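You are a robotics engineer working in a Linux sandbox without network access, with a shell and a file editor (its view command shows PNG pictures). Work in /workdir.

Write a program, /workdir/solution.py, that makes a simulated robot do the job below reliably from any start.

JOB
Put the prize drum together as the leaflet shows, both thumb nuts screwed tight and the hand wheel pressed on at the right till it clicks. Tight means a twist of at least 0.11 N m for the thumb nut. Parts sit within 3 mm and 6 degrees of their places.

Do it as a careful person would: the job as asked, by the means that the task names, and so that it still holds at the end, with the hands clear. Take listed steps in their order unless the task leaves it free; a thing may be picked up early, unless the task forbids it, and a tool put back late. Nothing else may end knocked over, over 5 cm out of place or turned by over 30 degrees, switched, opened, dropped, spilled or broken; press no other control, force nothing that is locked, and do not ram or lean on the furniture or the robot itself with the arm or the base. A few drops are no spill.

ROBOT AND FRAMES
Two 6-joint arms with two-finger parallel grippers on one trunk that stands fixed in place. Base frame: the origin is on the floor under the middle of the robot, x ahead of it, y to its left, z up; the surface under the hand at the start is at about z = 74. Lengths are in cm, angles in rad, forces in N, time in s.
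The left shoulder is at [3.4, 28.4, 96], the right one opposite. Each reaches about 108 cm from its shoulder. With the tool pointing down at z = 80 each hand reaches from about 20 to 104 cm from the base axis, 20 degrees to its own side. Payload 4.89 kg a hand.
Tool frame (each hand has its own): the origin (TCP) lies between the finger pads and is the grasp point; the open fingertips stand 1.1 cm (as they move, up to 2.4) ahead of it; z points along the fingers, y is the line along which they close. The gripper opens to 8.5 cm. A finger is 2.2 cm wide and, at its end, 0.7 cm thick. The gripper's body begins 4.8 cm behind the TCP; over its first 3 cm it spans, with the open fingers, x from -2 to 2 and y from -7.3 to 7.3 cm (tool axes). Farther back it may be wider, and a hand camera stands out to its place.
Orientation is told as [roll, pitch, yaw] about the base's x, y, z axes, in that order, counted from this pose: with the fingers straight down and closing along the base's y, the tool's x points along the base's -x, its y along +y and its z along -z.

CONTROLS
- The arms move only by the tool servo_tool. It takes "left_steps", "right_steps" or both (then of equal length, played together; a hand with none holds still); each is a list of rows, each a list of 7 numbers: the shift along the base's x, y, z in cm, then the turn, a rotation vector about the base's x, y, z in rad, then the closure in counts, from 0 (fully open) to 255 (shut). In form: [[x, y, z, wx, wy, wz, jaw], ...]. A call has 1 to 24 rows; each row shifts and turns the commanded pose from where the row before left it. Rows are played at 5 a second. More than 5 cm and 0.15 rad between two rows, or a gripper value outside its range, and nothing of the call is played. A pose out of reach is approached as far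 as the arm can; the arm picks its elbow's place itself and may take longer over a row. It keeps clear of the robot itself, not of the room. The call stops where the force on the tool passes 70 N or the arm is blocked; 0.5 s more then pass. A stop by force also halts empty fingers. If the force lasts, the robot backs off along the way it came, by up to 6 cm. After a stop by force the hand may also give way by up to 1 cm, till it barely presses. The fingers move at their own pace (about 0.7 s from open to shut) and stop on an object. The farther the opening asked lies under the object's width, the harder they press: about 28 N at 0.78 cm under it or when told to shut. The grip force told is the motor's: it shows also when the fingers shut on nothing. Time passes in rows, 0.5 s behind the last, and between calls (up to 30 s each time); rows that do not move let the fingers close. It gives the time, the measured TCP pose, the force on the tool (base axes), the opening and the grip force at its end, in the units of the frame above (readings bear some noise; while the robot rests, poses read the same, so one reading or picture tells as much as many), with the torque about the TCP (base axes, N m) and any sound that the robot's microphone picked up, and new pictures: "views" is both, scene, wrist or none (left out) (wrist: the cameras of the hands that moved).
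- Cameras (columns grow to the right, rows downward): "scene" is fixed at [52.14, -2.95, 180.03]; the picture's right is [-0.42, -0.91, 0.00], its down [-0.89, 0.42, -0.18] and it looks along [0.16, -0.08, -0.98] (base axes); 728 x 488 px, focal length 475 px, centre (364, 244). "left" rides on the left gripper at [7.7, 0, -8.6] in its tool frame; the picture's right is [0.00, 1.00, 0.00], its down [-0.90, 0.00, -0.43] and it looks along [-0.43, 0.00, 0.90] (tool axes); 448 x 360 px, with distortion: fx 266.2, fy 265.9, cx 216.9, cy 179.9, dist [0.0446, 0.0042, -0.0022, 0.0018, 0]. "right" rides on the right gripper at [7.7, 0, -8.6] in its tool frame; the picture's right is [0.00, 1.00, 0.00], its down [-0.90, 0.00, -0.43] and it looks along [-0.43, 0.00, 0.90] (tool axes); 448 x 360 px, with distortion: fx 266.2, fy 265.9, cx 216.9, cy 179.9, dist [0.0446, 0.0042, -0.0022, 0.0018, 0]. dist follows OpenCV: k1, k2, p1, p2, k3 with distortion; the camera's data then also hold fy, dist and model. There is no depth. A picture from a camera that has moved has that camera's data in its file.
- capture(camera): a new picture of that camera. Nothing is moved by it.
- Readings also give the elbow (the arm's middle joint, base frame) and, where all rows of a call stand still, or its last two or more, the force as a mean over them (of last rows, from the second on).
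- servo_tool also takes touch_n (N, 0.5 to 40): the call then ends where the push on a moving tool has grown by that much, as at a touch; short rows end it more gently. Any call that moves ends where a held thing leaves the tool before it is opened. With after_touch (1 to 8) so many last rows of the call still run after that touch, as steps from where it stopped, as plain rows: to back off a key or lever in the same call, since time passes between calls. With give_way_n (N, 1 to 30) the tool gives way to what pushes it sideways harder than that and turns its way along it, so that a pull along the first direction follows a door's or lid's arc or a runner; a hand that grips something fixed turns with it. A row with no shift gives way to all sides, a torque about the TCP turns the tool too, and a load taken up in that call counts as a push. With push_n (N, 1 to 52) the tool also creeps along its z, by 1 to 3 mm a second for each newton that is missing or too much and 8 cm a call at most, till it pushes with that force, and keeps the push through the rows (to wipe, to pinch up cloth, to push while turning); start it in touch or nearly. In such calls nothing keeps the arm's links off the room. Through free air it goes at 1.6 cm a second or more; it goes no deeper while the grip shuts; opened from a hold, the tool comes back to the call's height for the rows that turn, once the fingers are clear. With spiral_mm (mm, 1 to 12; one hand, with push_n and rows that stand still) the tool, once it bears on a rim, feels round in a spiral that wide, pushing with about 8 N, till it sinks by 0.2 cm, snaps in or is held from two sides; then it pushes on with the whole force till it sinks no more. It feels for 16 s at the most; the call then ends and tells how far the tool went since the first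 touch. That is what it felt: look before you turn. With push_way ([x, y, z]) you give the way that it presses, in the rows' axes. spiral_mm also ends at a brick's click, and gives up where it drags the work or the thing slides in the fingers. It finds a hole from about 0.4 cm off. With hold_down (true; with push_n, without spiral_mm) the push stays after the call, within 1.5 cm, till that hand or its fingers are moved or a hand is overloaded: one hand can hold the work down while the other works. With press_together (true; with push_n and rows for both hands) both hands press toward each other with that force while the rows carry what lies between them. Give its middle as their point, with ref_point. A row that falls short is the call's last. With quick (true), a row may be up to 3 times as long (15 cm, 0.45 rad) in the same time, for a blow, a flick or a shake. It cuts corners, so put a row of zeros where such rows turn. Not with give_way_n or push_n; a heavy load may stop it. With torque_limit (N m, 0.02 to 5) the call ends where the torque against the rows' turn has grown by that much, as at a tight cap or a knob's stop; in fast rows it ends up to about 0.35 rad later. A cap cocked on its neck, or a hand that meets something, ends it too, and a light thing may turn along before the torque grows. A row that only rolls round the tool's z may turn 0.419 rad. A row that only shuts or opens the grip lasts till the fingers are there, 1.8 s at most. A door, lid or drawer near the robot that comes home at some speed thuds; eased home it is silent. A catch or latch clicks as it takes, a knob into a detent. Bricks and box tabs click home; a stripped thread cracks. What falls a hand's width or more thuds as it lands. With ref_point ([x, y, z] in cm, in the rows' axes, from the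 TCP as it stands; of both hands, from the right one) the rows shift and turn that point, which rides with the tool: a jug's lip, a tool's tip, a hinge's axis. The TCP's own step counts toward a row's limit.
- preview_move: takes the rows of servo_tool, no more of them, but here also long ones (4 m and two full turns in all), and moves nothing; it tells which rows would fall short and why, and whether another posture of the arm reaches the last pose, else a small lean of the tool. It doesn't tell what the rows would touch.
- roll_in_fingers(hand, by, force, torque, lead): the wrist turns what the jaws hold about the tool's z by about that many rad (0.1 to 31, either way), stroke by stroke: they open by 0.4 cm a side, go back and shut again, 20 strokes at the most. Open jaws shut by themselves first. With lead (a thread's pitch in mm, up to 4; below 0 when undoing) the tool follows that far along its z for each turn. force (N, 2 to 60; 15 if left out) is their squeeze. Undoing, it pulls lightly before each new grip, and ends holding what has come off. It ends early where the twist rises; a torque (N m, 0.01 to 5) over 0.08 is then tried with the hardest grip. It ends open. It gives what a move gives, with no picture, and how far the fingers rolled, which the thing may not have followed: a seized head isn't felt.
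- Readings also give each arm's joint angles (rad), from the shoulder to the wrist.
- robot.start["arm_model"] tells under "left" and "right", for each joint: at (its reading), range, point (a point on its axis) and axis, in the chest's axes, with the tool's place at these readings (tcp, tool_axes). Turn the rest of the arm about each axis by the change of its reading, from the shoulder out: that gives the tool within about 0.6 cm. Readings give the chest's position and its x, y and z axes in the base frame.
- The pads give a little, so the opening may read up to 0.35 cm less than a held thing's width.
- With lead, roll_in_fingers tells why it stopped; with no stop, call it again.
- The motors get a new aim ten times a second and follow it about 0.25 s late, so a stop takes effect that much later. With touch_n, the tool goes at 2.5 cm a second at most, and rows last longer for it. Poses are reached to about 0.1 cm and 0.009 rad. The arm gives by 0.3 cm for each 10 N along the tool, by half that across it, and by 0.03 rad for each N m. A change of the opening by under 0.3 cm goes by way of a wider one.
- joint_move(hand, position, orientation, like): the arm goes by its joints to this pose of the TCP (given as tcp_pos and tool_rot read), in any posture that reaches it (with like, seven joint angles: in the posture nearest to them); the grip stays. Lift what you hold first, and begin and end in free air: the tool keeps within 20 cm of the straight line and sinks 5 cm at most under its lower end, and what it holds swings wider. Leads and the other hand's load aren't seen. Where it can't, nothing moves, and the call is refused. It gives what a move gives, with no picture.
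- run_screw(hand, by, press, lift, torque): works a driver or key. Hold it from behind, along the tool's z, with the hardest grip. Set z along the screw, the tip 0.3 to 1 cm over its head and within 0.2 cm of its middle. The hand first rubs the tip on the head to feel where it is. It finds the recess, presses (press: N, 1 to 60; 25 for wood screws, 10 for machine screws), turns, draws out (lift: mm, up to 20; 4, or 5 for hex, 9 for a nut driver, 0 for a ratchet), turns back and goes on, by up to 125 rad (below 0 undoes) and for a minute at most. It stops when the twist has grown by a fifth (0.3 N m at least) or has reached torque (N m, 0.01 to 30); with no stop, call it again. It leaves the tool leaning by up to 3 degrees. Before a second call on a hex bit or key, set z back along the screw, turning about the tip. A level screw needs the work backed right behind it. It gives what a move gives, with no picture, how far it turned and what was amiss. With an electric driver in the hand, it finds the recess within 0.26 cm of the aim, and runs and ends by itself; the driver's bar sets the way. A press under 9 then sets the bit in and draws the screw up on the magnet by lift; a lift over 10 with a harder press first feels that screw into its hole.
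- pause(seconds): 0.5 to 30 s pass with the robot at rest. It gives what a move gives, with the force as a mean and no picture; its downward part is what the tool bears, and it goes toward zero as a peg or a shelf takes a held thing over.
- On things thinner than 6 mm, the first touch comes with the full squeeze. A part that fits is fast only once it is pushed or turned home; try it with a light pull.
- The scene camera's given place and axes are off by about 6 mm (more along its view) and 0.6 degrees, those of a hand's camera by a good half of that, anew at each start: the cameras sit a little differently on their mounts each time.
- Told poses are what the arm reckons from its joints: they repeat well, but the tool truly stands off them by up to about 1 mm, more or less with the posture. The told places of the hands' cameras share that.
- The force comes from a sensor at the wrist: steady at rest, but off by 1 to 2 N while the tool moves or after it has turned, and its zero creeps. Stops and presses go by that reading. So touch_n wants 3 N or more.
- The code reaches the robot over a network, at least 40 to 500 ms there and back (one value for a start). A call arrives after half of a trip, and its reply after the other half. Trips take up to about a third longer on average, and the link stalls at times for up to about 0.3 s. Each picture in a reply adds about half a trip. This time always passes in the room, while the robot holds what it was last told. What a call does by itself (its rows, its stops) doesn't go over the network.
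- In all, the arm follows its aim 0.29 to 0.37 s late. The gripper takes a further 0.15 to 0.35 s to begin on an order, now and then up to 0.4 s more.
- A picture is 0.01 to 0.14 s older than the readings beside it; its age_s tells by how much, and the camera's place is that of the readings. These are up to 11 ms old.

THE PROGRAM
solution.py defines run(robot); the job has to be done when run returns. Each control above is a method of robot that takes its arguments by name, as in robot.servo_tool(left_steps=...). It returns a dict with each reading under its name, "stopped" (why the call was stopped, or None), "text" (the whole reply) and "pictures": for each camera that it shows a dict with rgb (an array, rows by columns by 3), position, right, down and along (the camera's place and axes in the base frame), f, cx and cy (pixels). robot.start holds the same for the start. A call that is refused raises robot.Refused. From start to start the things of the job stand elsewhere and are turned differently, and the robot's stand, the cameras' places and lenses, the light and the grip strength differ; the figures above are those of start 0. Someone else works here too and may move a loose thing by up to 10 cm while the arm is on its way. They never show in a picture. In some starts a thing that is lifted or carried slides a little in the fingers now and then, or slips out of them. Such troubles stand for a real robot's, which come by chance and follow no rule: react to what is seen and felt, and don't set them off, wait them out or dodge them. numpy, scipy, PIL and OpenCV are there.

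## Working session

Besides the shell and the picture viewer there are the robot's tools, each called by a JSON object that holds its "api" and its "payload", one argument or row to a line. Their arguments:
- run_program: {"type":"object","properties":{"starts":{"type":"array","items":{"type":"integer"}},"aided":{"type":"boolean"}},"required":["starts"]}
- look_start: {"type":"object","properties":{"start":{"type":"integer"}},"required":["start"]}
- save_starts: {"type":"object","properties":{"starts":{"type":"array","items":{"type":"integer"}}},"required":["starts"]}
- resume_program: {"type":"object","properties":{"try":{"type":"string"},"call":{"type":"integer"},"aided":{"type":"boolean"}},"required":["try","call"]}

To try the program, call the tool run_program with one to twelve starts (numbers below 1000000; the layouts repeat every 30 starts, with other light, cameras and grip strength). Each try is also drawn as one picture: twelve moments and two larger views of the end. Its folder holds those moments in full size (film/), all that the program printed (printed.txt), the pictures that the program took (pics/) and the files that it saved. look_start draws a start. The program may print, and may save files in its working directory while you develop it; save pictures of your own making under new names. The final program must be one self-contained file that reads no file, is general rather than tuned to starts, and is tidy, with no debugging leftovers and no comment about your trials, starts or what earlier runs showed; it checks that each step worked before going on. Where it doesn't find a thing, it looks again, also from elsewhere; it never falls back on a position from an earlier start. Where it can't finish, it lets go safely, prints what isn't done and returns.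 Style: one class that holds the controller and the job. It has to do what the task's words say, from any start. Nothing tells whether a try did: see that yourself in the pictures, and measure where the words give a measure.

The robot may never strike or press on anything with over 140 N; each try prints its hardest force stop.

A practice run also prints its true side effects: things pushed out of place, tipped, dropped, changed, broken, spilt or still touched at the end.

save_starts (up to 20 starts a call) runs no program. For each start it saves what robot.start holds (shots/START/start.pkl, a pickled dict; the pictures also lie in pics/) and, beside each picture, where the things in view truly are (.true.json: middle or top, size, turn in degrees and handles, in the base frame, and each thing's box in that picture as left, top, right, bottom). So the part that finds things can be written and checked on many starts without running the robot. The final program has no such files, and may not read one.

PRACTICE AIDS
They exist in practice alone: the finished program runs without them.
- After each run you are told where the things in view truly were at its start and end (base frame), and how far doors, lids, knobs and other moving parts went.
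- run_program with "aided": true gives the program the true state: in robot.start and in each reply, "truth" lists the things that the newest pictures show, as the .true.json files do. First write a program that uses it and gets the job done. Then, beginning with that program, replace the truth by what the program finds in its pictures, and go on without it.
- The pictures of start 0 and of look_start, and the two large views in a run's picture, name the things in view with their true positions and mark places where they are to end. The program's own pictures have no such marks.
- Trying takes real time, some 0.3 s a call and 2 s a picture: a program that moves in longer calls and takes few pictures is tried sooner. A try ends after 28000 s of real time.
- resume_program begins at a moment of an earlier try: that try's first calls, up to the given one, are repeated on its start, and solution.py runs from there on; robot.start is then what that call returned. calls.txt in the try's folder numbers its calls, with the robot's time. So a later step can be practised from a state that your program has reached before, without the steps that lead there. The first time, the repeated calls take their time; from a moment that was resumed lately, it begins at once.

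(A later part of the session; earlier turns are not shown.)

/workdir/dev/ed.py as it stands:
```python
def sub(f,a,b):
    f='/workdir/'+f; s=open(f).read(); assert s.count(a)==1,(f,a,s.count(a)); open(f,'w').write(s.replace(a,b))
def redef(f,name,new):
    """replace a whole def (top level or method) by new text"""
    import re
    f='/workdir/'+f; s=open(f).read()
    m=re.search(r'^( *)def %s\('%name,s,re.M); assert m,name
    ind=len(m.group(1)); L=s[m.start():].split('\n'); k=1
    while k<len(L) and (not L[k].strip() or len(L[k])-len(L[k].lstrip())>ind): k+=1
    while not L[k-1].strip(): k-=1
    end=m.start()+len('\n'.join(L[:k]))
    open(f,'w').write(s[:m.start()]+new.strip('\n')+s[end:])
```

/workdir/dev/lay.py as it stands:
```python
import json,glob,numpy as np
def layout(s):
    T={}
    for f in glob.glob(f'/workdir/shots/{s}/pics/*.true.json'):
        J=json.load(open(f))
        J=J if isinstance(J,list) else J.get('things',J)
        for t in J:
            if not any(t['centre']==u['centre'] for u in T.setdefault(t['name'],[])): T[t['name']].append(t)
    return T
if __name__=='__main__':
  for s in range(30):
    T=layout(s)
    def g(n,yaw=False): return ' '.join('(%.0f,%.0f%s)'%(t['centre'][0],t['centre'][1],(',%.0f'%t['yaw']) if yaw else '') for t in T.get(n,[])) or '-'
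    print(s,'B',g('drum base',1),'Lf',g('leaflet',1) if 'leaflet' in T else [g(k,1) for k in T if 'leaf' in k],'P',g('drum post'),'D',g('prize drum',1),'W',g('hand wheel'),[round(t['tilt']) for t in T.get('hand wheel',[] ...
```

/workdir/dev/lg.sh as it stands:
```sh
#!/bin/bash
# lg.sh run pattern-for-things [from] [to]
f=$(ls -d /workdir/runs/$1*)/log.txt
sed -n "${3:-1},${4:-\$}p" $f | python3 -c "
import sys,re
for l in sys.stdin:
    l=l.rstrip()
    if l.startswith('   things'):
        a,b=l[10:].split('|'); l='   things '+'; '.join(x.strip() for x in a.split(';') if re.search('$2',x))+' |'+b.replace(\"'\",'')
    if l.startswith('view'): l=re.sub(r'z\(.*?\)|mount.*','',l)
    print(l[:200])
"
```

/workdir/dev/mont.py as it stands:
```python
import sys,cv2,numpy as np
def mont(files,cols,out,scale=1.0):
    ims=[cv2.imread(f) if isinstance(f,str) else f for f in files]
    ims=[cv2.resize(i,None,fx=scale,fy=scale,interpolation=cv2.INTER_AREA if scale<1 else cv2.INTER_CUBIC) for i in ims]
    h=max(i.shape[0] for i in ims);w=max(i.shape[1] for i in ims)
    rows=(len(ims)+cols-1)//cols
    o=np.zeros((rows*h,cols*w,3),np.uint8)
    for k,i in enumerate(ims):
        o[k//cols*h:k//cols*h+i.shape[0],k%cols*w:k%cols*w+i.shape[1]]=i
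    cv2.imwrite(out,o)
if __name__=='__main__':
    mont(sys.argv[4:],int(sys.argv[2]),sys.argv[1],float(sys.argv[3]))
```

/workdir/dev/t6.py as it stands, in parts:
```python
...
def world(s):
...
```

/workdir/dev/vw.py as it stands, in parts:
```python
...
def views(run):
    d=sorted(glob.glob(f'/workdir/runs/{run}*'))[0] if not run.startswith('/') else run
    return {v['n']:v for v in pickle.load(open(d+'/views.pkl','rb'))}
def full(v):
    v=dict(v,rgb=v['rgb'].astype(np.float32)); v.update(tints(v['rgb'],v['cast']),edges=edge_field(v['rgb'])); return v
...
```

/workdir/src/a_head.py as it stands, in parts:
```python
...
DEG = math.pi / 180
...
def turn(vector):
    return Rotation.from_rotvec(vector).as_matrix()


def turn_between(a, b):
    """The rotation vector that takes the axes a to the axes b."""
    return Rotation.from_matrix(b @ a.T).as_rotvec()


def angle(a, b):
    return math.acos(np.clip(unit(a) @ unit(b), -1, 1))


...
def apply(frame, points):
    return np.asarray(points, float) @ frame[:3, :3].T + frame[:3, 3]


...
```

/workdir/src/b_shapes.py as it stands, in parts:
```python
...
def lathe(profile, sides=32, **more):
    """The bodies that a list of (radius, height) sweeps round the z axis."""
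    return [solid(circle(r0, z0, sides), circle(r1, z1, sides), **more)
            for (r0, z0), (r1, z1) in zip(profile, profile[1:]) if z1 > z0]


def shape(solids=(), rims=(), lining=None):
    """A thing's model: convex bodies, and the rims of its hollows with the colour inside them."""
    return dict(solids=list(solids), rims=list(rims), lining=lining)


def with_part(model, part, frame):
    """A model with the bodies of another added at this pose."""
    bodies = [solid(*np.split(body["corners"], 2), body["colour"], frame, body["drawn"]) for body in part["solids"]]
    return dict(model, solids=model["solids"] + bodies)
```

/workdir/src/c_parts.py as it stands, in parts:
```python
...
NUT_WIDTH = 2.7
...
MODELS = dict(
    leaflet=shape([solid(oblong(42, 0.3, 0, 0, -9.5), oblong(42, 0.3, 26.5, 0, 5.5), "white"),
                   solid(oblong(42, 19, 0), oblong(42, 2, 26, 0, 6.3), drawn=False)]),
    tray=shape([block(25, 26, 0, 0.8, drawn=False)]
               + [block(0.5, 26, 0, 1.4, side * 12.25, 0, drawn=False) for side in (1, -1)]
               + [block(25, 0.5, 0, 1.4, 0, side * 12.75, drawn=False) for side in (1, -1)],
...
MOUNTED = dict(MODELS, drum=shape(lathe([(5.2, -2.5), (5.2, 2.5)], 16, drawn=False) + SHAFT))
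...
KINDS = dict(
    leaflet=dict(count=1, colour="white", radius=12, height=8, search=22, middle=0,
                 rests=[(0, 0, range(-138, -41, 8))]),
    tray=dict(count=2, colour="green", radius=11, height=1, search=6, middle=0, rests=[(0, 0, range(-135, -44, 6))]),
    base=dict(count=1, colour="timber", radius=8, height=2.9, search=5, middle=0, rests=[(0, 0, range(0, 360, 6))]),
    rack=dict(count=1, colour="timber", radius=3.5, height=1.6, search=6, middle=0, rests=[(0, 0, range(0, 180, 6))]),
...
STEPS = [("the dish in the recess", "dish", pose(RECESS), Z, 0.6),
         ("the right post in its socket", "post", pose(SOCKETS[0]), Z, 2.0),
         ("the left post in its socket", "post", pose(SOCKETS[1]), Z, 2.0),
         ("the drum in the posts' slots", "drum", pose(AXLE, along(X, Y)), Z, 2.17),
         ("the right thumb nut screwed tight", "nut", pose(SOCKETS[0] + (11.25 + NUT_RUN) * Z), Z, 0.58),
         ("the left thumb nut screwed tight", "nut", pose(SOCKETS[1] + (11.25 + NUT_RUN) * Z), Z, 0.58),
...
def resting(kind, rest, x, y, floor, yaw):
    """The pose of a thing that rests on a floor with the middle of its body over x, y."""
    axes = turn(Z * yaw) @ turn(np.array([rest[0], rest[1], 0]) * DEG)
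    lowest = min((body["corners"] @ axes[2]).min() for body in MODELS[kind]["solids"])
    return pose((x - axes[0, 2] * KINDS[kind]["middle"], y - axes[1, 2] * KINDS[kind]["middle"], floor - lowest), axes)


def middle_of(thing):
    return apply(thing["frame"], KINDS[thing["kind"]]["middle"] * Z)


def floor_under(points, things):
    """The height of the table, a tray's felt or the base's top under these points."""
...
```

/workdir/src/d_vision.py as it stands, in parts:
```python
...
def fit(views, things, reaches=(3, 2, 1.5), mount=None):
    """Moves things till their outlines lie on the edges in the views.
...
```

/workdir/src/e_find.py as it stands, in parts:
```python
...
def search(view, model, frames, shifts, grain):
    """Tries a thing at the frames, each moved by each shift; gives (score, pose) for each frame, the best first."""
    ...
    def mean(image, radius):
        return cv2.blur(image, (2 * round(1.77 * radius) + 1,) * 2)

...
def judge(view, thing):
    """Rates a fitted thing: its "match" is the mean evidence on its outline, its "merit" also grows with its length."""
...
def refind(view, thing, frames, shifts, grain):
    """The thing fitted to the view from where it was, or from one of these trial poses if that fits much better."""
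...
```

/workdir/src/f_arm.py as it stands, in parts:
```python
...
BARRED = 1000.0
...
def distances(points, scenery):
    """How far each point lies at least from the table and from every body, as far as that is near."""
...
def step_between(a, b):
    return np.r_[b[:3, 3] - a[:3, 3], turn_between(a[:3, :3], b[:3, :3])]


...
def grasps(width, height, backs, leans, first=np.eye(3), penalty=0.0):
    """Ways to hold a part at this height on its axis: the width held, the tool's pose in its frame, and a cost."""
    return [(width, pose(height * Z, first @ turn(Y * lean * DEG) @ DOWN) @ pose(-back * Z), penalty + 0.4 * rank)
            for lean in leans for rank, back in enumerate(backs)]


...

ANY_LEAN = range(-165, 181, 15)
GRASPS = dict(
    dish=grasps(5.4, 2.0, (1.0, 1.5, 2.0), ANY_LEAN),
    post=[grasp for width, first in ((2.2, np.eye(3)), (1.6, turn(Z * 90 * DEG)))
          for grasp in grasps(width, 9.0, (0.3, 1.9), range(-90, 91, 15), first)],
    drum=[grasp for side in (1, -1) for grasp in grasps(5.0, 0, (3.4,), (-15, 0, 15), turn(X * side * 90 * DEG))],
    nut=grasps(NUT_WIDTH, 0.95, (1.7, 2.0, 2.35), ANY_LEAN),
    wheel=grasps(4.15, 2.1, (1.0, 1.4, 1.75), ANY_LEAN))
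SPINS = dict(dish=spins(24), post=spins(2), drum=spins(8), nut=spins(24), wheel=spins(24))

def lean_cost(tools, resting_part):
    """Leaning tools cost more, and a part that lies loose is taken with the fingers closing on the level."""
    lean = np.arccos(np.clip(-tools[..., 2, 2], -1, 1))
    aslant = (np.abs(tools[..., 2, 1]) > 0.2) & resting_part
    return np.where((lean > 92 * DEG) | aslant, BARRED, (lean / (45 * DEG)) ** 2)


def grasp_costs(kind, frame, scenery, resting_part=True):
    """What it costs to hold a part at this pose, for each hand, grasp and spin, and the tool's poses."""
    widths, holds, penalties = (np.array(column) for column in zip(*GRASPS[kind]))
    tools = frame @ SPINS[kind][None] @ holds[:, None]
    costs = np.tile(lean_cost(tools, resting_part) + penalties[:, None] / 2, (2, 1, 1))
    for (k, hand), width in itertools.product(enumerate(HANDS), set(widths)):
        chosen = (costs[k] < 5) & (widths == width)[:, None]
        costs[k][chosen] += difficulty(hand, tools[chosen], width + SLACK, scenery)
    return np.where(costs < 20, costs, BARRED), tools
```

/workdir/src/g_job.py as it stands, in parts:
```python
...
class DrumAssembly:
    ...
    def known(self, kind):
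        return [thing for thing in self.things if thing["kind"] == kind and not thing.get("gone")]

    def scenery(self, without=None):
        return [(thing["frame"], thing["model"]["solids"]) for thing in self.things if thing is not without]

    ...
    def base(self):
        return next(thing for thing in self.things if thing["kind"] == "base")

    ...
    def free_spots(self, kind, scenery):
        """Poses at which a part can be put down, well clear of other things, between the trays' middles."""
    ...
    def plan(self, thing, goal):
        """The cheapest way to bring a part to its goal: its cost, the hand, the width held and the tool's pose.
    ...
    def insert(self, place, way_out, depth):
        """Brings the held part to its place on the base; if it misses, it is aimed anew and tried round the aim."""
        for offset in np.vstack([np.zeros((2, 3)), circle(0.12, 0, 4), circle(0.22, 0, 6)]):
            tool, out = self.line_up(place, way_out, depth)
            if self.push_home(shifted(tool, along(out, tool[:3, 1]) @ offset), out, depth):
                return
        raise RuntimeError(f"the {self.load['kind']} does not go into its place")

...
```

View /workdir/v/m.png

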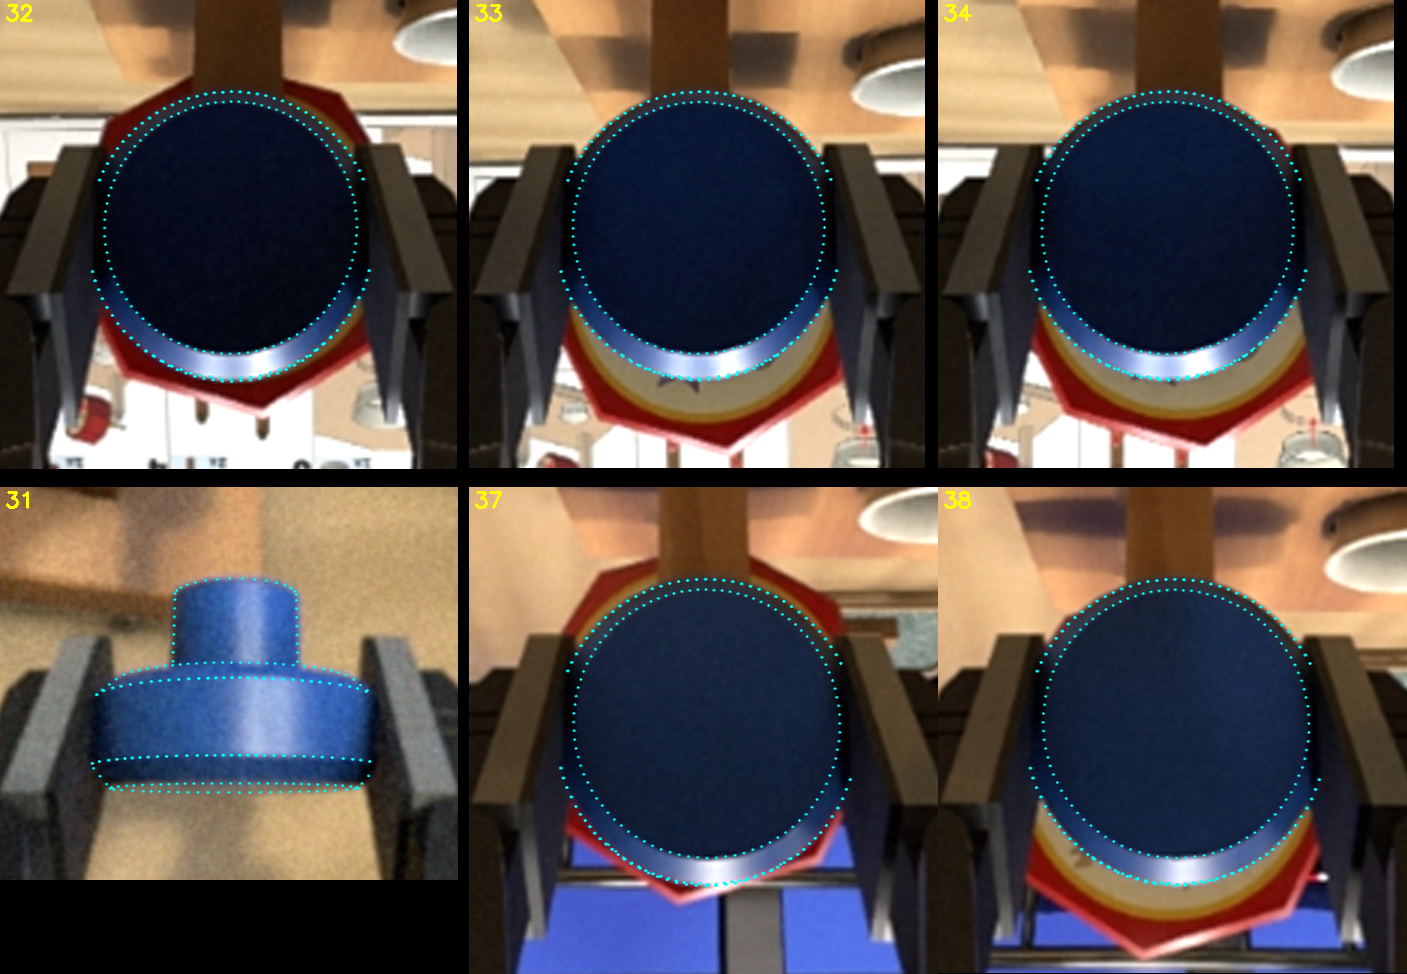

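```bash
cd /workdir && cat > /tmp/wf.py <<'EOF'
import sys; sys.path.insert(0,'/workdir/dev')
from vw import *
D=[]
for d in sorted(sum([glob.glob(f'/workdir/runs/{a}*') for a in ('017','018','022')],[])):
    V=views(d); first=True
    for n,v in V.items():
        if v['load'] and v['load']['kind']=='wheel' and v['truth'] and v.get('refinds') and first:
            name,th,a,scr,r=v['refinds'][0]; t=[t for t in v['truth'] if t['name']=='hand wheel']
            if t and t[0]['tilt'] in (57,90): D.append((dict(full(v),screens=scr),th,a,t[0])); first=False
pickle.dump(D,open('/tmp/wd.pkl','wb'))
def test(R,z1,r2,z2,rest=()):
    m=shape(lathe([(0.96, 0), (0.96, 1.4), (1.8, 1.4), (R, 1.65), (R, z1), (r2, z2)], colour="blue")); E=[]
    for v,th,a,t in D:
        x=dict(th,model=m); fit([v],[x]); e=apply(x['frame'],1.46*Z)-t['centre']
        E.append([angle(x['frame'][:3,2],Z)/DEG-t['tilt'],e[2],x['support']])
    E=np.array(E); print(R,z1,r2,z2,'tilt rms %.2f max %.1f dz %.2f+-%.2f s%.3f'%(np.sqrt((E[:,0]**2).mean()),np.abs(E[:,0]).max(),E[:,1].mean(),E[:,1].std(),E[:,2].mean()),flush=True)
if __name__=='__main__':
  for z1 in (2.6,2.52,2.44):
    for r2 in (1.8,1.75,1.7):
        test(2.09,z1,r2,2.92)
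  test(2.11,2.6,1.8,2.92); test(2.11,2.52,1.8,2.92); test(2.07,2.52,1.78,2.92); test(2.09,2.55,1.8,2.96)
EOF
python /tmp/wf.py
```

```text
2.09 2.6 1.8 2.92 tilt rms 0.48 max 1.3 dz 0.05+-0.07 s0.901
2.09 2.6 1.75 2.92 tilt rms 0.49 max 1.2 dz 0.05+-0.07 s0.813
2.09 2.6 1.7 2.92 tilt rms 0.49 max 1.1 dz 0.06+-0.07 s0.681
2.09 2.52 1.8 2.92 tilt rms 0.43 max 0.9 dz 0.04+-0.07 s0.832
2.09 2.52 1.75 2.92 tilt rms 0.56 max 1.1 dz 0.05+-0.08 s0.797
2.09 2.52 1.7 2.92 tilt rms 0.51 max 1.0 dz 0.06+-0.09 s0.632
2.09 2.44 1.8 2.92 tilt rms 0.82 max 2.7 dz 0.05+-0.08 s0.740
2.09 2.44 1.75 2.92 tilt rms 0.89 max 1.4 dz 0.05+-0.08 s0.789
2.09 2.44 1.7 2.92 tilt rms 0.84 max 1.7 dz 0.06+-0.08 s0.672
2.11 2.6 1.8 2.92 tilt rms 0.52 max 1.5 dz 0.03+-0.07 s0.902
2.11 2.52 1.8 2.92 tilt rms 0.50 max 1.5 dz 0.02+-0.07 s0.868
2.07 2.52 1.78 2.92 tilt rms 0.65 max 2.2 dz 0.07+-0.08 s0.806
2.09 2.55 1.8 2.96 tilt rms 0.60 max 1.7 dz 0.03+-0.11 s0.836
```

```bash
cd /workdir && cat > dev/rf.py <<'EOF'
import sys; sys.path.insert(0,'/workdir/dev')
from vw import *
NAME=dict(post='drum post',nut='thumb nut',dish='catch dish',wheel='hand wheel',drum='prize drum'); C=dict(post=6.14,nut=0.86,dish=1.125,wheel=1.46,drum=1.125)
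N=0
for d in sorted(sum([glob.glob(f'/workdir/runs/{a}*') for a in sys.argv[1:]],[])):
    V=views(d)
    for n,v in V.items():
        if v['load'] and v['truth'] and v.get('refinds') and v['refinds'][0][0]=='measure_load':
            k=v['load']['kind']; name,th,a,scr,r=v['refinds'][0]; N+=1
            T=[t for t in v['truth'] if t['name']==NAME[k]]
            if not T: continue
            t=min(T,key=lambda t:np.linalg.norm(t['centre']-v['tool'][:3,3]))
            w=dict(full(v),screens=scr); x=dict(th,model=MODELS[k]); fit([w],[x]); judge(w,x)
            r=refind(w,dict(th,model=MODELS[k]),*a); judge(w,r)
            dd=step_between(x['frame'],r['frame']); 
            if np.linalg.norm(apply(x['frame']-r['frame'],C[k]*Z))>0.08 or np.linalg.norm(dd[3:])>1.5*DEG:
                s=lambda x:'err %.2f tilt %.0f m%.2f s%.2f M%.1f'%(np.linalg.norm(apply(x['frame'],C[k]*Z)-t['centre']),angle(x['frame'][:3,2],Z)/DEG,x['match'],x['support'],x['merit'])
                print(d[-8:],n,k,'true tilt',t['tilt'],'| plain',s(x),'| chosen',s(r),flush=True)
print(N)
EOF
(python dev/rf.py 016 017 018 > /tmp/a.txt 2>&1 &); python dev/rf.py 022; sleep 20; cat /tmp/a.txt
```

```text
start105 12 post true tilt 1 | plain err 0.83 tilt 0 m0.42 s0.53 M2.4 | chosen err 0.27 tilt 1 m0.73 s0.75 M10.8
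start105 41 wheel true tilt 90 | plain err 0.42 tilt 89 m0.72 s0.52 M7.9 | chosen err 0.03 tilt 90 m1.19 s0.91 M23.2
start108 32 wheel true tilt 90 | plain err 0.09 tilt 89 m1.11 s0.98 M20.1 | chosen err 0.15 tilt 94 m1.13 s0.97 M22.1
start111 9 dish true tilt 0 | plain err 0.17 tilt 0 m1.33 s0.93 M16.0 | chosen err 0.26 tilt 0 m1.32 s0.96 M16.2
start111 15 post true tilt 0 | plain err 0.16 tilt 1 m0.84 s0.73 M13.0 | chosen err 0.25 tilt 1 m0.82 s0.76 M13.1
start111 31 wheel true tilt 90 | plain err 0.15 tilt 90 m1.27 s0.98 M22.6 | chosen err 0.27 tilt 95 m1.28 s0.96 M24.2
start113 17 post true tilt 1 | plain err 0.20 tilt 1 m0.65 s0.52 M4.5 | chosen err 0.13 tilt 1 m0.79 s0.76 M9.0
start113 18 post true tilt 1 | plain err 0.23 tilt 0 m0.80 s0.68 M8.1 | chosen err 0.17 tilt 2 m0.80 s0.82 M9.8
start113 34 wheel true tilt 90 | plain err 0.08 tilt 90 m1.09 s0.90 M18.7 | chosen err 0.15 tilt 94 m1.10 s0.94 M20.8
start114 12 post true tilt 0 | plain err 0.23 tilt 0 m0.74 s0.70 M10.4 | chosen err 0.35 tilt 0 m0.77 s0.69 M10.7
start114 15 post true tilt 0 | plain err 0.20 tilt 0 m0.76 s0.79 M9.6 | chosen err 0.36 tilt 1 m0.75 s0.87 M10.5
start114 16 post true tilt 1 | plain err 0.39 tilt 1 m0.66 s0.71 M7.2 | chosen err 0.40 tilt 1 m0.86 s0.90 M12.2
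start114 18 post true tilt 2 | plain err 0.32 tilt 0 m0.56 s0.73 M6.4 | chosen err 0.26 tilt 0 m0.84 s0.88 M12.0
start114 35 wheel true tilt 90 | plain err 0.07 tilt 90 m1.15 s0.97 M20.7 | chosen err 0.18 tilt 94 m1.15 s0.94 M21.7
start115 31 wheel true tilt 90 | plain err 0.10 tilt 90 m1.16 s0.97 M20.9 | chosen err 0.17 tilt 93 m1.17 s0.98 M22.7
start116 21 nut true tilt 0 | plain err 0.06 tilt 1 m0.97 s0.92 M8.4 | chosen err 0.19 tilt 1 m1.04 s0.89 M8.7
start116 37 wheel true tilt 90 | plain err 0.11 tilt 90 m1.08 s0.96 M19.4 | chosen err 0.23 tilt 95 m1.09 s0.95 M21.2
start117 12 post true tilt 0 | plain err 0.22 tilt 0 m0.59 s0.68 M7.8 | chosen err 0.24 tilt 0 m0.84 s0.89 M15.4
start118 15 post true tilt 0 | plain err 0.12 tilt 0 m0.61 s0.68 M8.3 | chosen err 0.54 tilt 1 m0.63 s0.72 M9.3
start118 18 drum true tilt 90 | plain err 0.60 tilt 90 m0.55 s0.43 M4.6 | chosen err 0.14 tilt 90 m1.12 s0.87 M31.1
93
_start60 34 nut true tilt 30 | plain err 0.43 tilt 0 m0.37 s0.31 M-1.0 | chosen err 0.41 tilt 24 m0.88 s0.52 M5.0
_start60 36 nut true tilt 54 | plain err 0.29 tilt 1 m1.14 s0.61 M7.7 | chosen err 0.31 tilt 3 m1.26 s0.71 M8.3
_start60 41 nut true tilt 59 | plain err 0.27 tilt 0 m1.19 s0.58 M6.9 | chosen err 0.40 tilt 0 m1.37 s0.60 M8.4
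_start60 43 nut true tilt 65 | plain err 0.32 tilt 0 m1.41 s0.54 M8.3 | chosen err 0.48 tilt 3 m1.41 s0.61 M8.9
_start62 24 nut true tilt 30 | plain err 0.62 tilt 0 m0.62 s0.34 M1.3 | chosen err 0.30 tilt 27 m1.06 s0.85 M8.0
_start62 25 nut true tilt 1 | plain err 0.61 tilt 0 m0.93 s0.77 M6.5 | chosen err 0.12 tilt 4 m1.30 s0.96 M10.9
_start62 78 nut true tilt 1 | plain err 0.25 tilt 0 m1.10 s0.90 M9.6 | chosen err 0.17 tilt 1 m1.09 s0.95 M10.0
_start62 81 nut true tilt 1 | plain err 0.26 tilt 0 m1.10 s0.92 M9.8 | chosen err 0.17 tilt 1 m1.09 s0.97 M10.3
_start62 199 nut true tilt 0 | plain err 0.17 tilt 1 m1.11 s0.91 M9.8 | chosen err 0.08 tilt 2 m1.10 s0.96 M10.2
_start63 15 post true tilt 0 | plain err 0.21 tilt 0 m0.85 s0.80 M9.8 | chosen err 0.30 tilt 0 m0.89 s0.86 M10.9
_start63 18 post true tilt 0 | plain err 0.24 tilt 0 m0.87 s0.83 M10.4 | chosen err 0.37 tilt 0 m0.91 s0.84 M10.9
_start63 32 nut true tilt 8 | plain err 0.62 tilt 0 m0.22 s0.46 M-1.0 | chosen err 0.08 tilt 9 m0.90 s0.94 M8.7
_start65 11 post true tilt 1 | plain err 0.09 tilt 1 m0.83 s0.83 M14.9 | chosen err 0.22 tilt 1 m0.84 s0.88 M15.6
_start66 17 post true tilt 1 | plain err 0.81 tilt 0 m0.40 s0.26 M-2.4 | chosen err 0.25 tilt 1 m0.72 s0.51 M7.7
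_start66 20 post true tilt 2 | plain err 0.26 tilt 2 m0.70 s0.68 M10.3 | chosen err 0.19 tilt 2 m0.87 s0.81 M15.3
_start61 30 wheel true tilt 90 | plain err 0.12 tilt 90 m1.08 s0.95 M19.2 | chosen err 0.18 tilt 93 m1.10 s0.94 M21.2
_start66 15 post true tilt 0 | plain err 0.27 tilt 0 m0.70 s0.62 M9.1 | chosen err 0.11 tilt 0 m0.97 s0.84 M17.2
_start66 18 drum true tilt 90 | plain err 0.63 tilt 90 m0.57 s0.35 M3.3 | chosen err 0.10 tilt 90 m1.16 s0.92 M33.6
_start66 21 nut true tilt 0 | plain err 0.02 tilt 1 m0.95 s0.87 M8.6 | chosen err 0.10 tilt 2 m0.96 s0.89 M9.0
_start66 31 wheel true tilt 89 | plain err 0.45 tilt 90 m0.91 s0.41 M8.3 | chosen err 0.23 tilt 94 m1.12 s0.96 M21.4
_start70 11 post true tilt 0 | plain err 0.11 tilt 1 m0.61 s0.60 M6.7 | chosen err 0.47 tilt 3 m0.72 s0.63 M9.0
_start72 32 post true tilt 0 | plain err 0.24 tilt 0 m0.57 s0.54 M5.4 | chosen err 0.28 tilt 0 m0.78 s0.73 M12.1
_start73 14 post true tilt 0 | plain err 0.17 tilt 1 m0.87 s0.81 M10.8 | chosen err 0.28 tilt 0 m0.86 s0.84 M11.0
```

```bash
cd /workdir && python - <<'EOF'
import sys; sys.path.insert(0,'dev')
from ed import *
redef('src/e_find.py','refind','''
def refind(view, thing, frames, shifts, grain):
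    """The thing fitted to the view from where it was, or shifted, or from a trial pose if that fits much better."""
    model, frame = thing["model"], thing["frame"]
    starts = ([(1.0, frame)] + [(0.9, start) for _, start in search(view, model, [frame], shifts, grain)]
              + [(0.78, start) for _, start in search(view, model, frames, shifts, grain)[:3]])
    fits = [dict(thing, frame=start, weight=weight) for weight, start in starts]
    for trial in fits:
        fit([view], [trial])
        step = np.array([apply(trial["frame"] - frame, thing["pivot"]),
                         turn_between(frame[:3, :3], trial["frame"][:3, :3])]) @ thing["axes"]
        judge(view, trial)["merit"] -= 0.1 * np.abs(step.ravel() / thing["spread"]).sum()
    return max(fits, key=lambda trial: trial["merit"] * trial["weight"])
''')
EOF
(python dev/rf.py 016 017 018 > /tmp/a.txt 2>&1 &); python dev/rf.py 022; sleep 30; cat /tmp/a.txt
```

```text
start105 12 post true tilt 1 | plain err 0.83 tilt 0 m0.42 s0.53 M2.4 | chosen err 0.27 tilt 1 m0.73 s0.75 M10.8
start105 41 wheel true tilt 90 | plain err 0.42 tilt 89 m0.72 s0.52 M7.9 | chosen err 0.04 tilt 90 m1.19 s0.90 M23.0
start113 17 post true tilt 1 | plain err 0.20 tilt 1 m0.65 s0.52 M4.5 | chosen err 0.13 tilt 1 m0.79 s0.76 M9.0
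start114 16 post true tilt 1 | plain err 0.39 tilt 1 m0.66 s0.71 M7.2 | chosen err 0.40 tilt 1 m0.86 s0.90 M12.2
start114 18 post true tilt 2 | plain err 0.32 tilt 0 m0.56 s0.73 M6.4 | chosen err 0.26 tilt 0 m0.84 s0.88 M12.0
start117 12 post true tilt 0 | plain err 0.22 tilt 0 m0.59 s0.68 M7.8 | chosen err 0.26 tilt 0 m0.84 s0.89 M15.3
start118 18 drum true tilt 90 | plain err 0.60 tilt 90 m0.55 s0.43 M4.6 | chosen err 0.14 tilt 90 m1.12 s0.87 M31.1
93
_start60 34 nut true tilt 30 | plain err 0.43 tilt 0 m0.37 s0.31 M-1.0 | chosen err 0.48 tilt 27 m1.07 s0.48 M5.5
_start60 41 nut true tilt 59 | plain err 0.27 tilt 0 m1.19 s0.58 M6.9 | chosen err 0.40 tilt 0 m1.37 s0.60 M8.4
_start62 24 nut true tilt 30 | plain err 0.62 tilt 0 m0.62 s0.34 M1.3 | chosen err 0.30 tilt 27 m1.06 s0.85 M8.0
_start62 25 nut true tilt 1 | plain err 0.61 tilt 0 m0.93 s0.77 M6.5 | chosen err 0.10 tilt 3 m1.27 s0.95 M10.5
_start63 32 nut true tilt 8 | plain err 0.62 tilt 0 m0.22 s0.46 M-1.0 | chosen err 0.08 tilt 9 m0.90 s0.94 M8.7
_start66 17 post true tilt 1 | plain err 0.81 tilt 0 m0.40 s0.26 M-2.4 | chosen err 0.25 tilt 1 m0.72 s0.51 M7.7
_start66 20 post true tilt 2 | plain err 0.26 tilt 2 m0.70 s0.68 M10.3 | chosen err 0.21 tilt 2 m0.87 s0.81 M15.2
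_start66 15 post true tilt 0 | plain err 0.27 tilt 0 m0.70 s0.62 M9.1 | chosen err 0.13 tilt 0 m0.97 s0.81 M16.7
_start66 18 drum true tilt 90 | plain err 0.63 tilt 90 m0.57 s0.35 M3.3 | chosen err 0.10 tilt 90 m1.16 s0.92 M33.6
_start66 31 wheel true tilt 89 | plain err 0.45 tilt 90 m0.91 s0.41 M8.3 | chosen err 0.13 tilt 90 m1.11 s1.00 M20.4
_start72 32 post true tilt 0 | plain err 0.24 tilt 0 m0.57 s0.54 M5.4 | chosen err 0.31 tilt 0 m0.78 s0.71 M11.8
_start74 11 post true tilt 2 | plain err 0.52 tilt 1 m0.75 s0.67 M10.8 | chosen err 0.12 tilt 1 m0.93 s0.81 M15.9
_start74 14 post true tilt 0 | plain err 0.31 tilt 0 m0.67 s0.69 M6.6 | chosen err 0.07 tilt 0 m0.84 s0.83 M10.3
```

```bash
cd /workdir && a=$(grep -n -m1 '=== mount wheel' runs/022_start118/log.txt | cut -d: -f1); dev/lg.sh 022_start118 'wheel' $a $((a+34)); grep -n 'push\|caught' runs/022_start118/log.txt | cut -c1-120
```

```text
=== mount wheel c263 t637 cpu 60
  plan wheel 4.0 right 4.15 (46.27 -31.33 76.60)z(-0.84 0.22 -0.50)y165
view 30 right c270 t651 (52.12 -32.87 80.12)y165 
   things wheel(45.8 -30.5 76.1) r0 y1 m1.31 s0.88 | missing []
  plan wheel 3.3 right 4.15 (46.64 -30.72 76.58)z(-0.84 0.21 -0.50)y166
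    c275 r 5 (46.55 -30.71 76.45) F(0.3 0.1 0.2) w 5.83
    c282 r  (58.50 -23.08 91.36) F(2.6 1.1 -0.6) w 0.0 heard: thud; stopped in row 17 (right hand): the held thing left the tool
!! call c282 the wheel is no longer between the fingers
view 31 scene c290 t684
   things wheel(54.0 -25.8 76.9) r0 y0 m1.54 s0.63 | missing []
view 32 right c295 t695 (64.32 -32.11 101.54)y180 
   things wheel(54.8 -25.7 75.6) r180 y0 m1.36 s0.65 | missing []
view 33 right c300 t703 (61.60 -2.29 101.54)y180 
   things wheel(54.8 -24.8 76.9) r0 y0 m1.45 s0.64 | missing []
view 34 left c306 t716 (60.74 25.10 101.55)y180
   things  | missing []
view 35 left c311 t724 (71.84 -0.56 102.84)y-105
   refind base (59.68 -1.57 73.90)z(-0.00 0.00 1.00)y-25 moved (-0.13 0.02 -0.02) (-0.0 0.1 0.1) m1.25 s0.77 L366
   refind sits (68.87 -3.15 85.24)z(0.91 -0.41 0.00)y66 moved (-0.54 -0.00 0.06) (0.0 0.6 -0.0) m0.20 s0.26 L104
     rejected foreseen wheel (70.8 -4.0 85.2) r0 m0.20 s0.26
  sits wheel False
=== mount wheel c311 t724 cpu 68
  plan wheel 3.8 right 4.15 (54.17 -24.45 77.58)z(0.61 -0.35 -0.71)y150
view 36 right c320 t741 (49.84 -22.10 82.53)y150 
   things wheel(54.7 -25.7 75.6) r180 y-0 m1.25 s0.83 | missing []
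  plan wheel 1000.4 right 4.15 (53.84 -25.19 75.63)z(0.86 -0.51 0.00)y148
!! approach c320 the wheel lies where no hand can take it
view 37 scene c323 t750
   things wheel(54.0 -25.8 76.9) r0 y0 m1.54 s0.63 | missing []
view 38 right c328 t762 (64.38 -32.11 101.57)y180 
   things wheel(54.8 -25.7 75.6) r180 y-0 m1.36 s0.65 | missing []
view 39 right c333 t770 (61.53 -2.25 101.49)y180 
   things wheel(54.8 -25.6 75.6) r180 y0 m1.32 s0.68 | missing []
view 40 left c342 t786 (60.29 25.44 101.69)y-180
   things  | missing []
25:  push dish True (57.36 -6.32 79.70)z(0.01 -0.01 -1.00)y-175 err (0.05 0.02 -0.01)
43:  push post True (67.16 -1.78 83.98)z(-0.01 0.00 -1.00)y155 err (0.01 -0.04 -0.02)
59:  push post True (54.46 4.14 84.38)z(0.02 -0.01 -1.00)y156 err (0.14 -0.07 -0.29)
75:  push drum True (60.94 1.21 89.28)z(0.00 0.00 -1.00)y-115 err (0.02 -0.02 0.06)
92:  push nut True (67.06 -1.71 89.13)z(-0.02 -0.00 -1.00)y-175 err (0.08 -0.07 -0.05)
118:  push nut True (54.81 3.91 89.73)z(-0.01 0.01 -1.00)y155 err (0.05 -0.03 0.08)
```

```bash
cd /workdir && cat > dev/t8.py <<'EOF'
# plans for dropped parts
exec(open('/workdir/dev/t6.py').read().split("if __name__")[0])
rng=np.random.default_rng(0); N=int(sys.argv[1]); kinds=sys.argv[2].split(',')
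for si,(name,kind,place,way,depth) in enumerate(STEPS):
  if kind not in kinds or si in (2,5): continue
  for ri,rest in enumerate(KINDS[kind]['rests']):
    if ri==0 and kind=='post': continue
    res=[]; t0=time.time()
    for s in rng.permutation(30)[:N]:
        J=world(s); base=J.known('base')[0]
        for _,k,p,*_ in STEPS[:si]:
            base['model']=with_part(base['model'],MOUNTED[k],p); J.things.remove(J.known(k)[0])
        old=J.known(kind)[0]; J.things=[t for t in J.things if t is not old]
        for _ in range(200):
            c=middle_of(old)+(base['frame'][:3,3]-middle_of(old))*rng.uniform()+rng.normal(0,4,3)
            f=resting(kind,rest,c[0],c[1],float(floor_under(c,J.things)),rng.uniform(0,6.28))
            pts=apply(f,np.vstack([np.linspace(b['corners'],b['middle'],4).reshape(-1,3) for b in MODELS[kind]['solids']]))+0.1*Z
            if distances(pts,J.scenery()).min()>0.01 and np.ptp(floor_under(pts,J.things))==0: break
        th=dict(old,frame=f); J.things.append(th); hops=0
        while True:
            p=J.plan(th,base['frame']@place)
            if p['cost']>=BARRED: res.append('X%d'%s+('b' if f[2,3]>76.7 and floor_under(c,J.things)>76 else '')); break
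            if p['spot'] is None or hops>3: res.append('%d'%hops); break
            J.things=[t for t in J.things if t is not th]; th=p['spot']; J.things.append(th); hops+=1
    print(kind,rest[:2],' '.join(res),'%.0fs'%((time.time()-t0)/N),flush=True)
EOF
(python dev/t8.py 10 dish,post,drum > /tmp/a.txt 2>&1 &); timeout 570 python dev/t8.py 10 nut,wheel; cat /tmp/a.txt
```

```text
nut (0, 0) 0 0 0 0 0 0 0 0 X23 0 1s
nut (90, 0) 0 0 0 0 X17 0 X6b 1 X1b 0 1s
nut (180, 0) 1 1 1 1 1 1 1 1 1 1 3s
wheel (0, 0) 0 0 0 1 0 0 0 0 X14b 0 1s
wheel (57, 0) 0 0 X24 X25b 0 0 0 0 0 0 1s
wheel (180, 0) X21 X24 X0 X2b X19 X20 X17 X6b X25 X23b 3s
dish (0, 0) 0 0 0 0 0 0 0 0 0 0 0s
dish (76, 0) 0 0 0 0 0 0 0 0 0 0 0s
dish (180, 0) X23b X28b X5 X14b X22 X16 X11 X6b X8 X24 3s
post (90, 0) 1 1 X4 X3 0 0 0 X27 0 0 1s
post (0, 90) 0 X12b X0b X11 X4 1 X2 X27b X23 1 2s
drum (90, 0) 0 0 0 0 0 0 0 0 0 0 0s
drum (49, 0) X21 X1b X22 X0 X4b X16 X13 X27 X17 X14 1s
drum (122, 0) X19 X18 X14 X29 X10 X7 X6 X13 X26 X22b 1s
```

```bash
cd /workdir && python - <<'EOF'
import sys; sys.path.insert(0,'dev')
from ed import *
sub('src/f_arm.py','''ANY_LEAN = range(-165, 181, 15)
GRASPS = dict(
    dish=grasps(5.4, 2.0, (1.0, 1.5, 2.0), ANY_LEAN),
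    post=[grasp for width, first in ((2.2, np.eye(3)), (1.6, turn(Z * 90 * DEG)))
          for grasp in grasps(width, 9.0, (0.3, 1.9), range(-90, 91, 15), first)],
    drum=[grasp for side in (1, -1) for grasp in grasps(5.0, 0, (3.4,), (-15, 0, 15), turn(X * side * 90 * DEG))],
    nut=grasps(NUT_WIDTH, 0.95, (1.7, 2.0, 2.35), ANY_LEAN),
    wheel=grasps(4.15, 2.1, (1.0, 1.4, 1.75), ANY_LEAN))
''','''# A part that lies on its head is taken at a slant with the corners of the pads, so that it can be turned over.
ANY_LEAN, SLANTS = range(-165, 181, 15), (-150, -135, -120, 120, 135, 150)
GRASPS = dict(
    dish=grasps(5.4, 2.0, (1.0, 1.5, 2.0), ANY_LEAN) + grasps(5.2, 0.6, (1.2,), SLANTS, penalty=1),
    post=[grasp for width, first in ((2.2, np.eye(3)), (1.6, turn(Z * 90 * DEG)))
          for grasp in grasps(width, 9.0, (0.3, 1.9), range(-90, 91, 15), first)
          + [low for height in (9.0, 7.0, 5.0) for low in grasps(width, height, (2.1,), (-90, -75, 75, 90), first, 1)]],
    drum=[grasp for side in (1, -1) for grasp in grasps(5.0, 0, (3.4,), (-15, 0, 15), turn(X * side * 90 * DEG))],
    nut=grasps(NUT_WIDTH, 0.95, (1.7, 2.0, 2.35), ANY_LEAN),
    wheel=grasps(4.15, 2.1, (1.0, 1.4, 1.75), ANY_LEAN) + grasps(4.15, 1.25, (1.4,), SLANTS, penalty=1))
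''')
sub('src/f_arm.py','lean_cost(tools, resting_part) + penalties','lean_cost(tools, resting_part and kind != "drum") + penalties')
s=open('dev/t8.py').read()
s=s.replace("res.append('X%d'%s+","res.append('X%d'%s+('t' if grasp_costs(kind,th['frame'],J.scenery(th))[0].min()>=BARRED else 's%d'%len({tuple(middle_of(x)[:2].round()) for x in J.free_spots(kind,J.scenery(th))}))+")
open('dev/t8.py','w').write(s)
EOF
(python dev/t8.py 14 dish,post,drum > /tmp/a.txt 2>&1 &); timeout 570 python dev/t8.py 14 nut,wheel; sleep 20; cat /tmp/a.txt
```

```text
nut (0, 0) 0 0 0 0 0 0 0 0 X23t 0 0 0 0 0 0s
nut (90, 0) X21tb 1 1 0 0 0 X16tb 1 0 X19tb 1 0 X28tb X15t 2s
nut (180, 0) 1 X14s9 1 1 1 X1t 1 1 1 1 1 X4tb 1 1 3s
wheel (0, 0) 1 1 0 0 X14tb 0 0 0 0 X15tb 1 X25tb 0 0 2s
wheel (57, 0) 0 X12tb 0 0 0 X18t 0 0 X24tb X7tb 0 0 0 0 1s
wheel (180, 0) X15s10 X6s9 X19tb X18s7 X28s9 X0s9b X27s9 X23s8 X14s10 X8s8 X7s9 X24s12b X10s9 X1s11 3s
dish (0, 0) 0 0 0 0 0 0 0 0 0 0 0 0 0 0 0s
dish (76, 0) 0 0 0 0 0 0 0 0 0 0 0 0 0 0 0s
dish (180, 0) 1 1 1 1 1 1 1 1 1 1 1 1 1 1 5s
post (90, 0) 1 0 0 0 0 0 0 1 0 0 1 1 0 0 1s
post (0, 90) 0 X22t 1 1 1 X0s0 X28s0b 0 X29s0b X12s0 0 0 X23t 0 2s
drum (90, 0) 0 0 0 0 0 0 0 0 0 0 0 0 0 0 0s
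drum (49, 0) 0 0 0 0 0 0 0 0 0 0 0 0 0 0 0s
drum (122, 0) 0 0 0 0 0 0 0 0 0 0 0 0 0 0 0s
```

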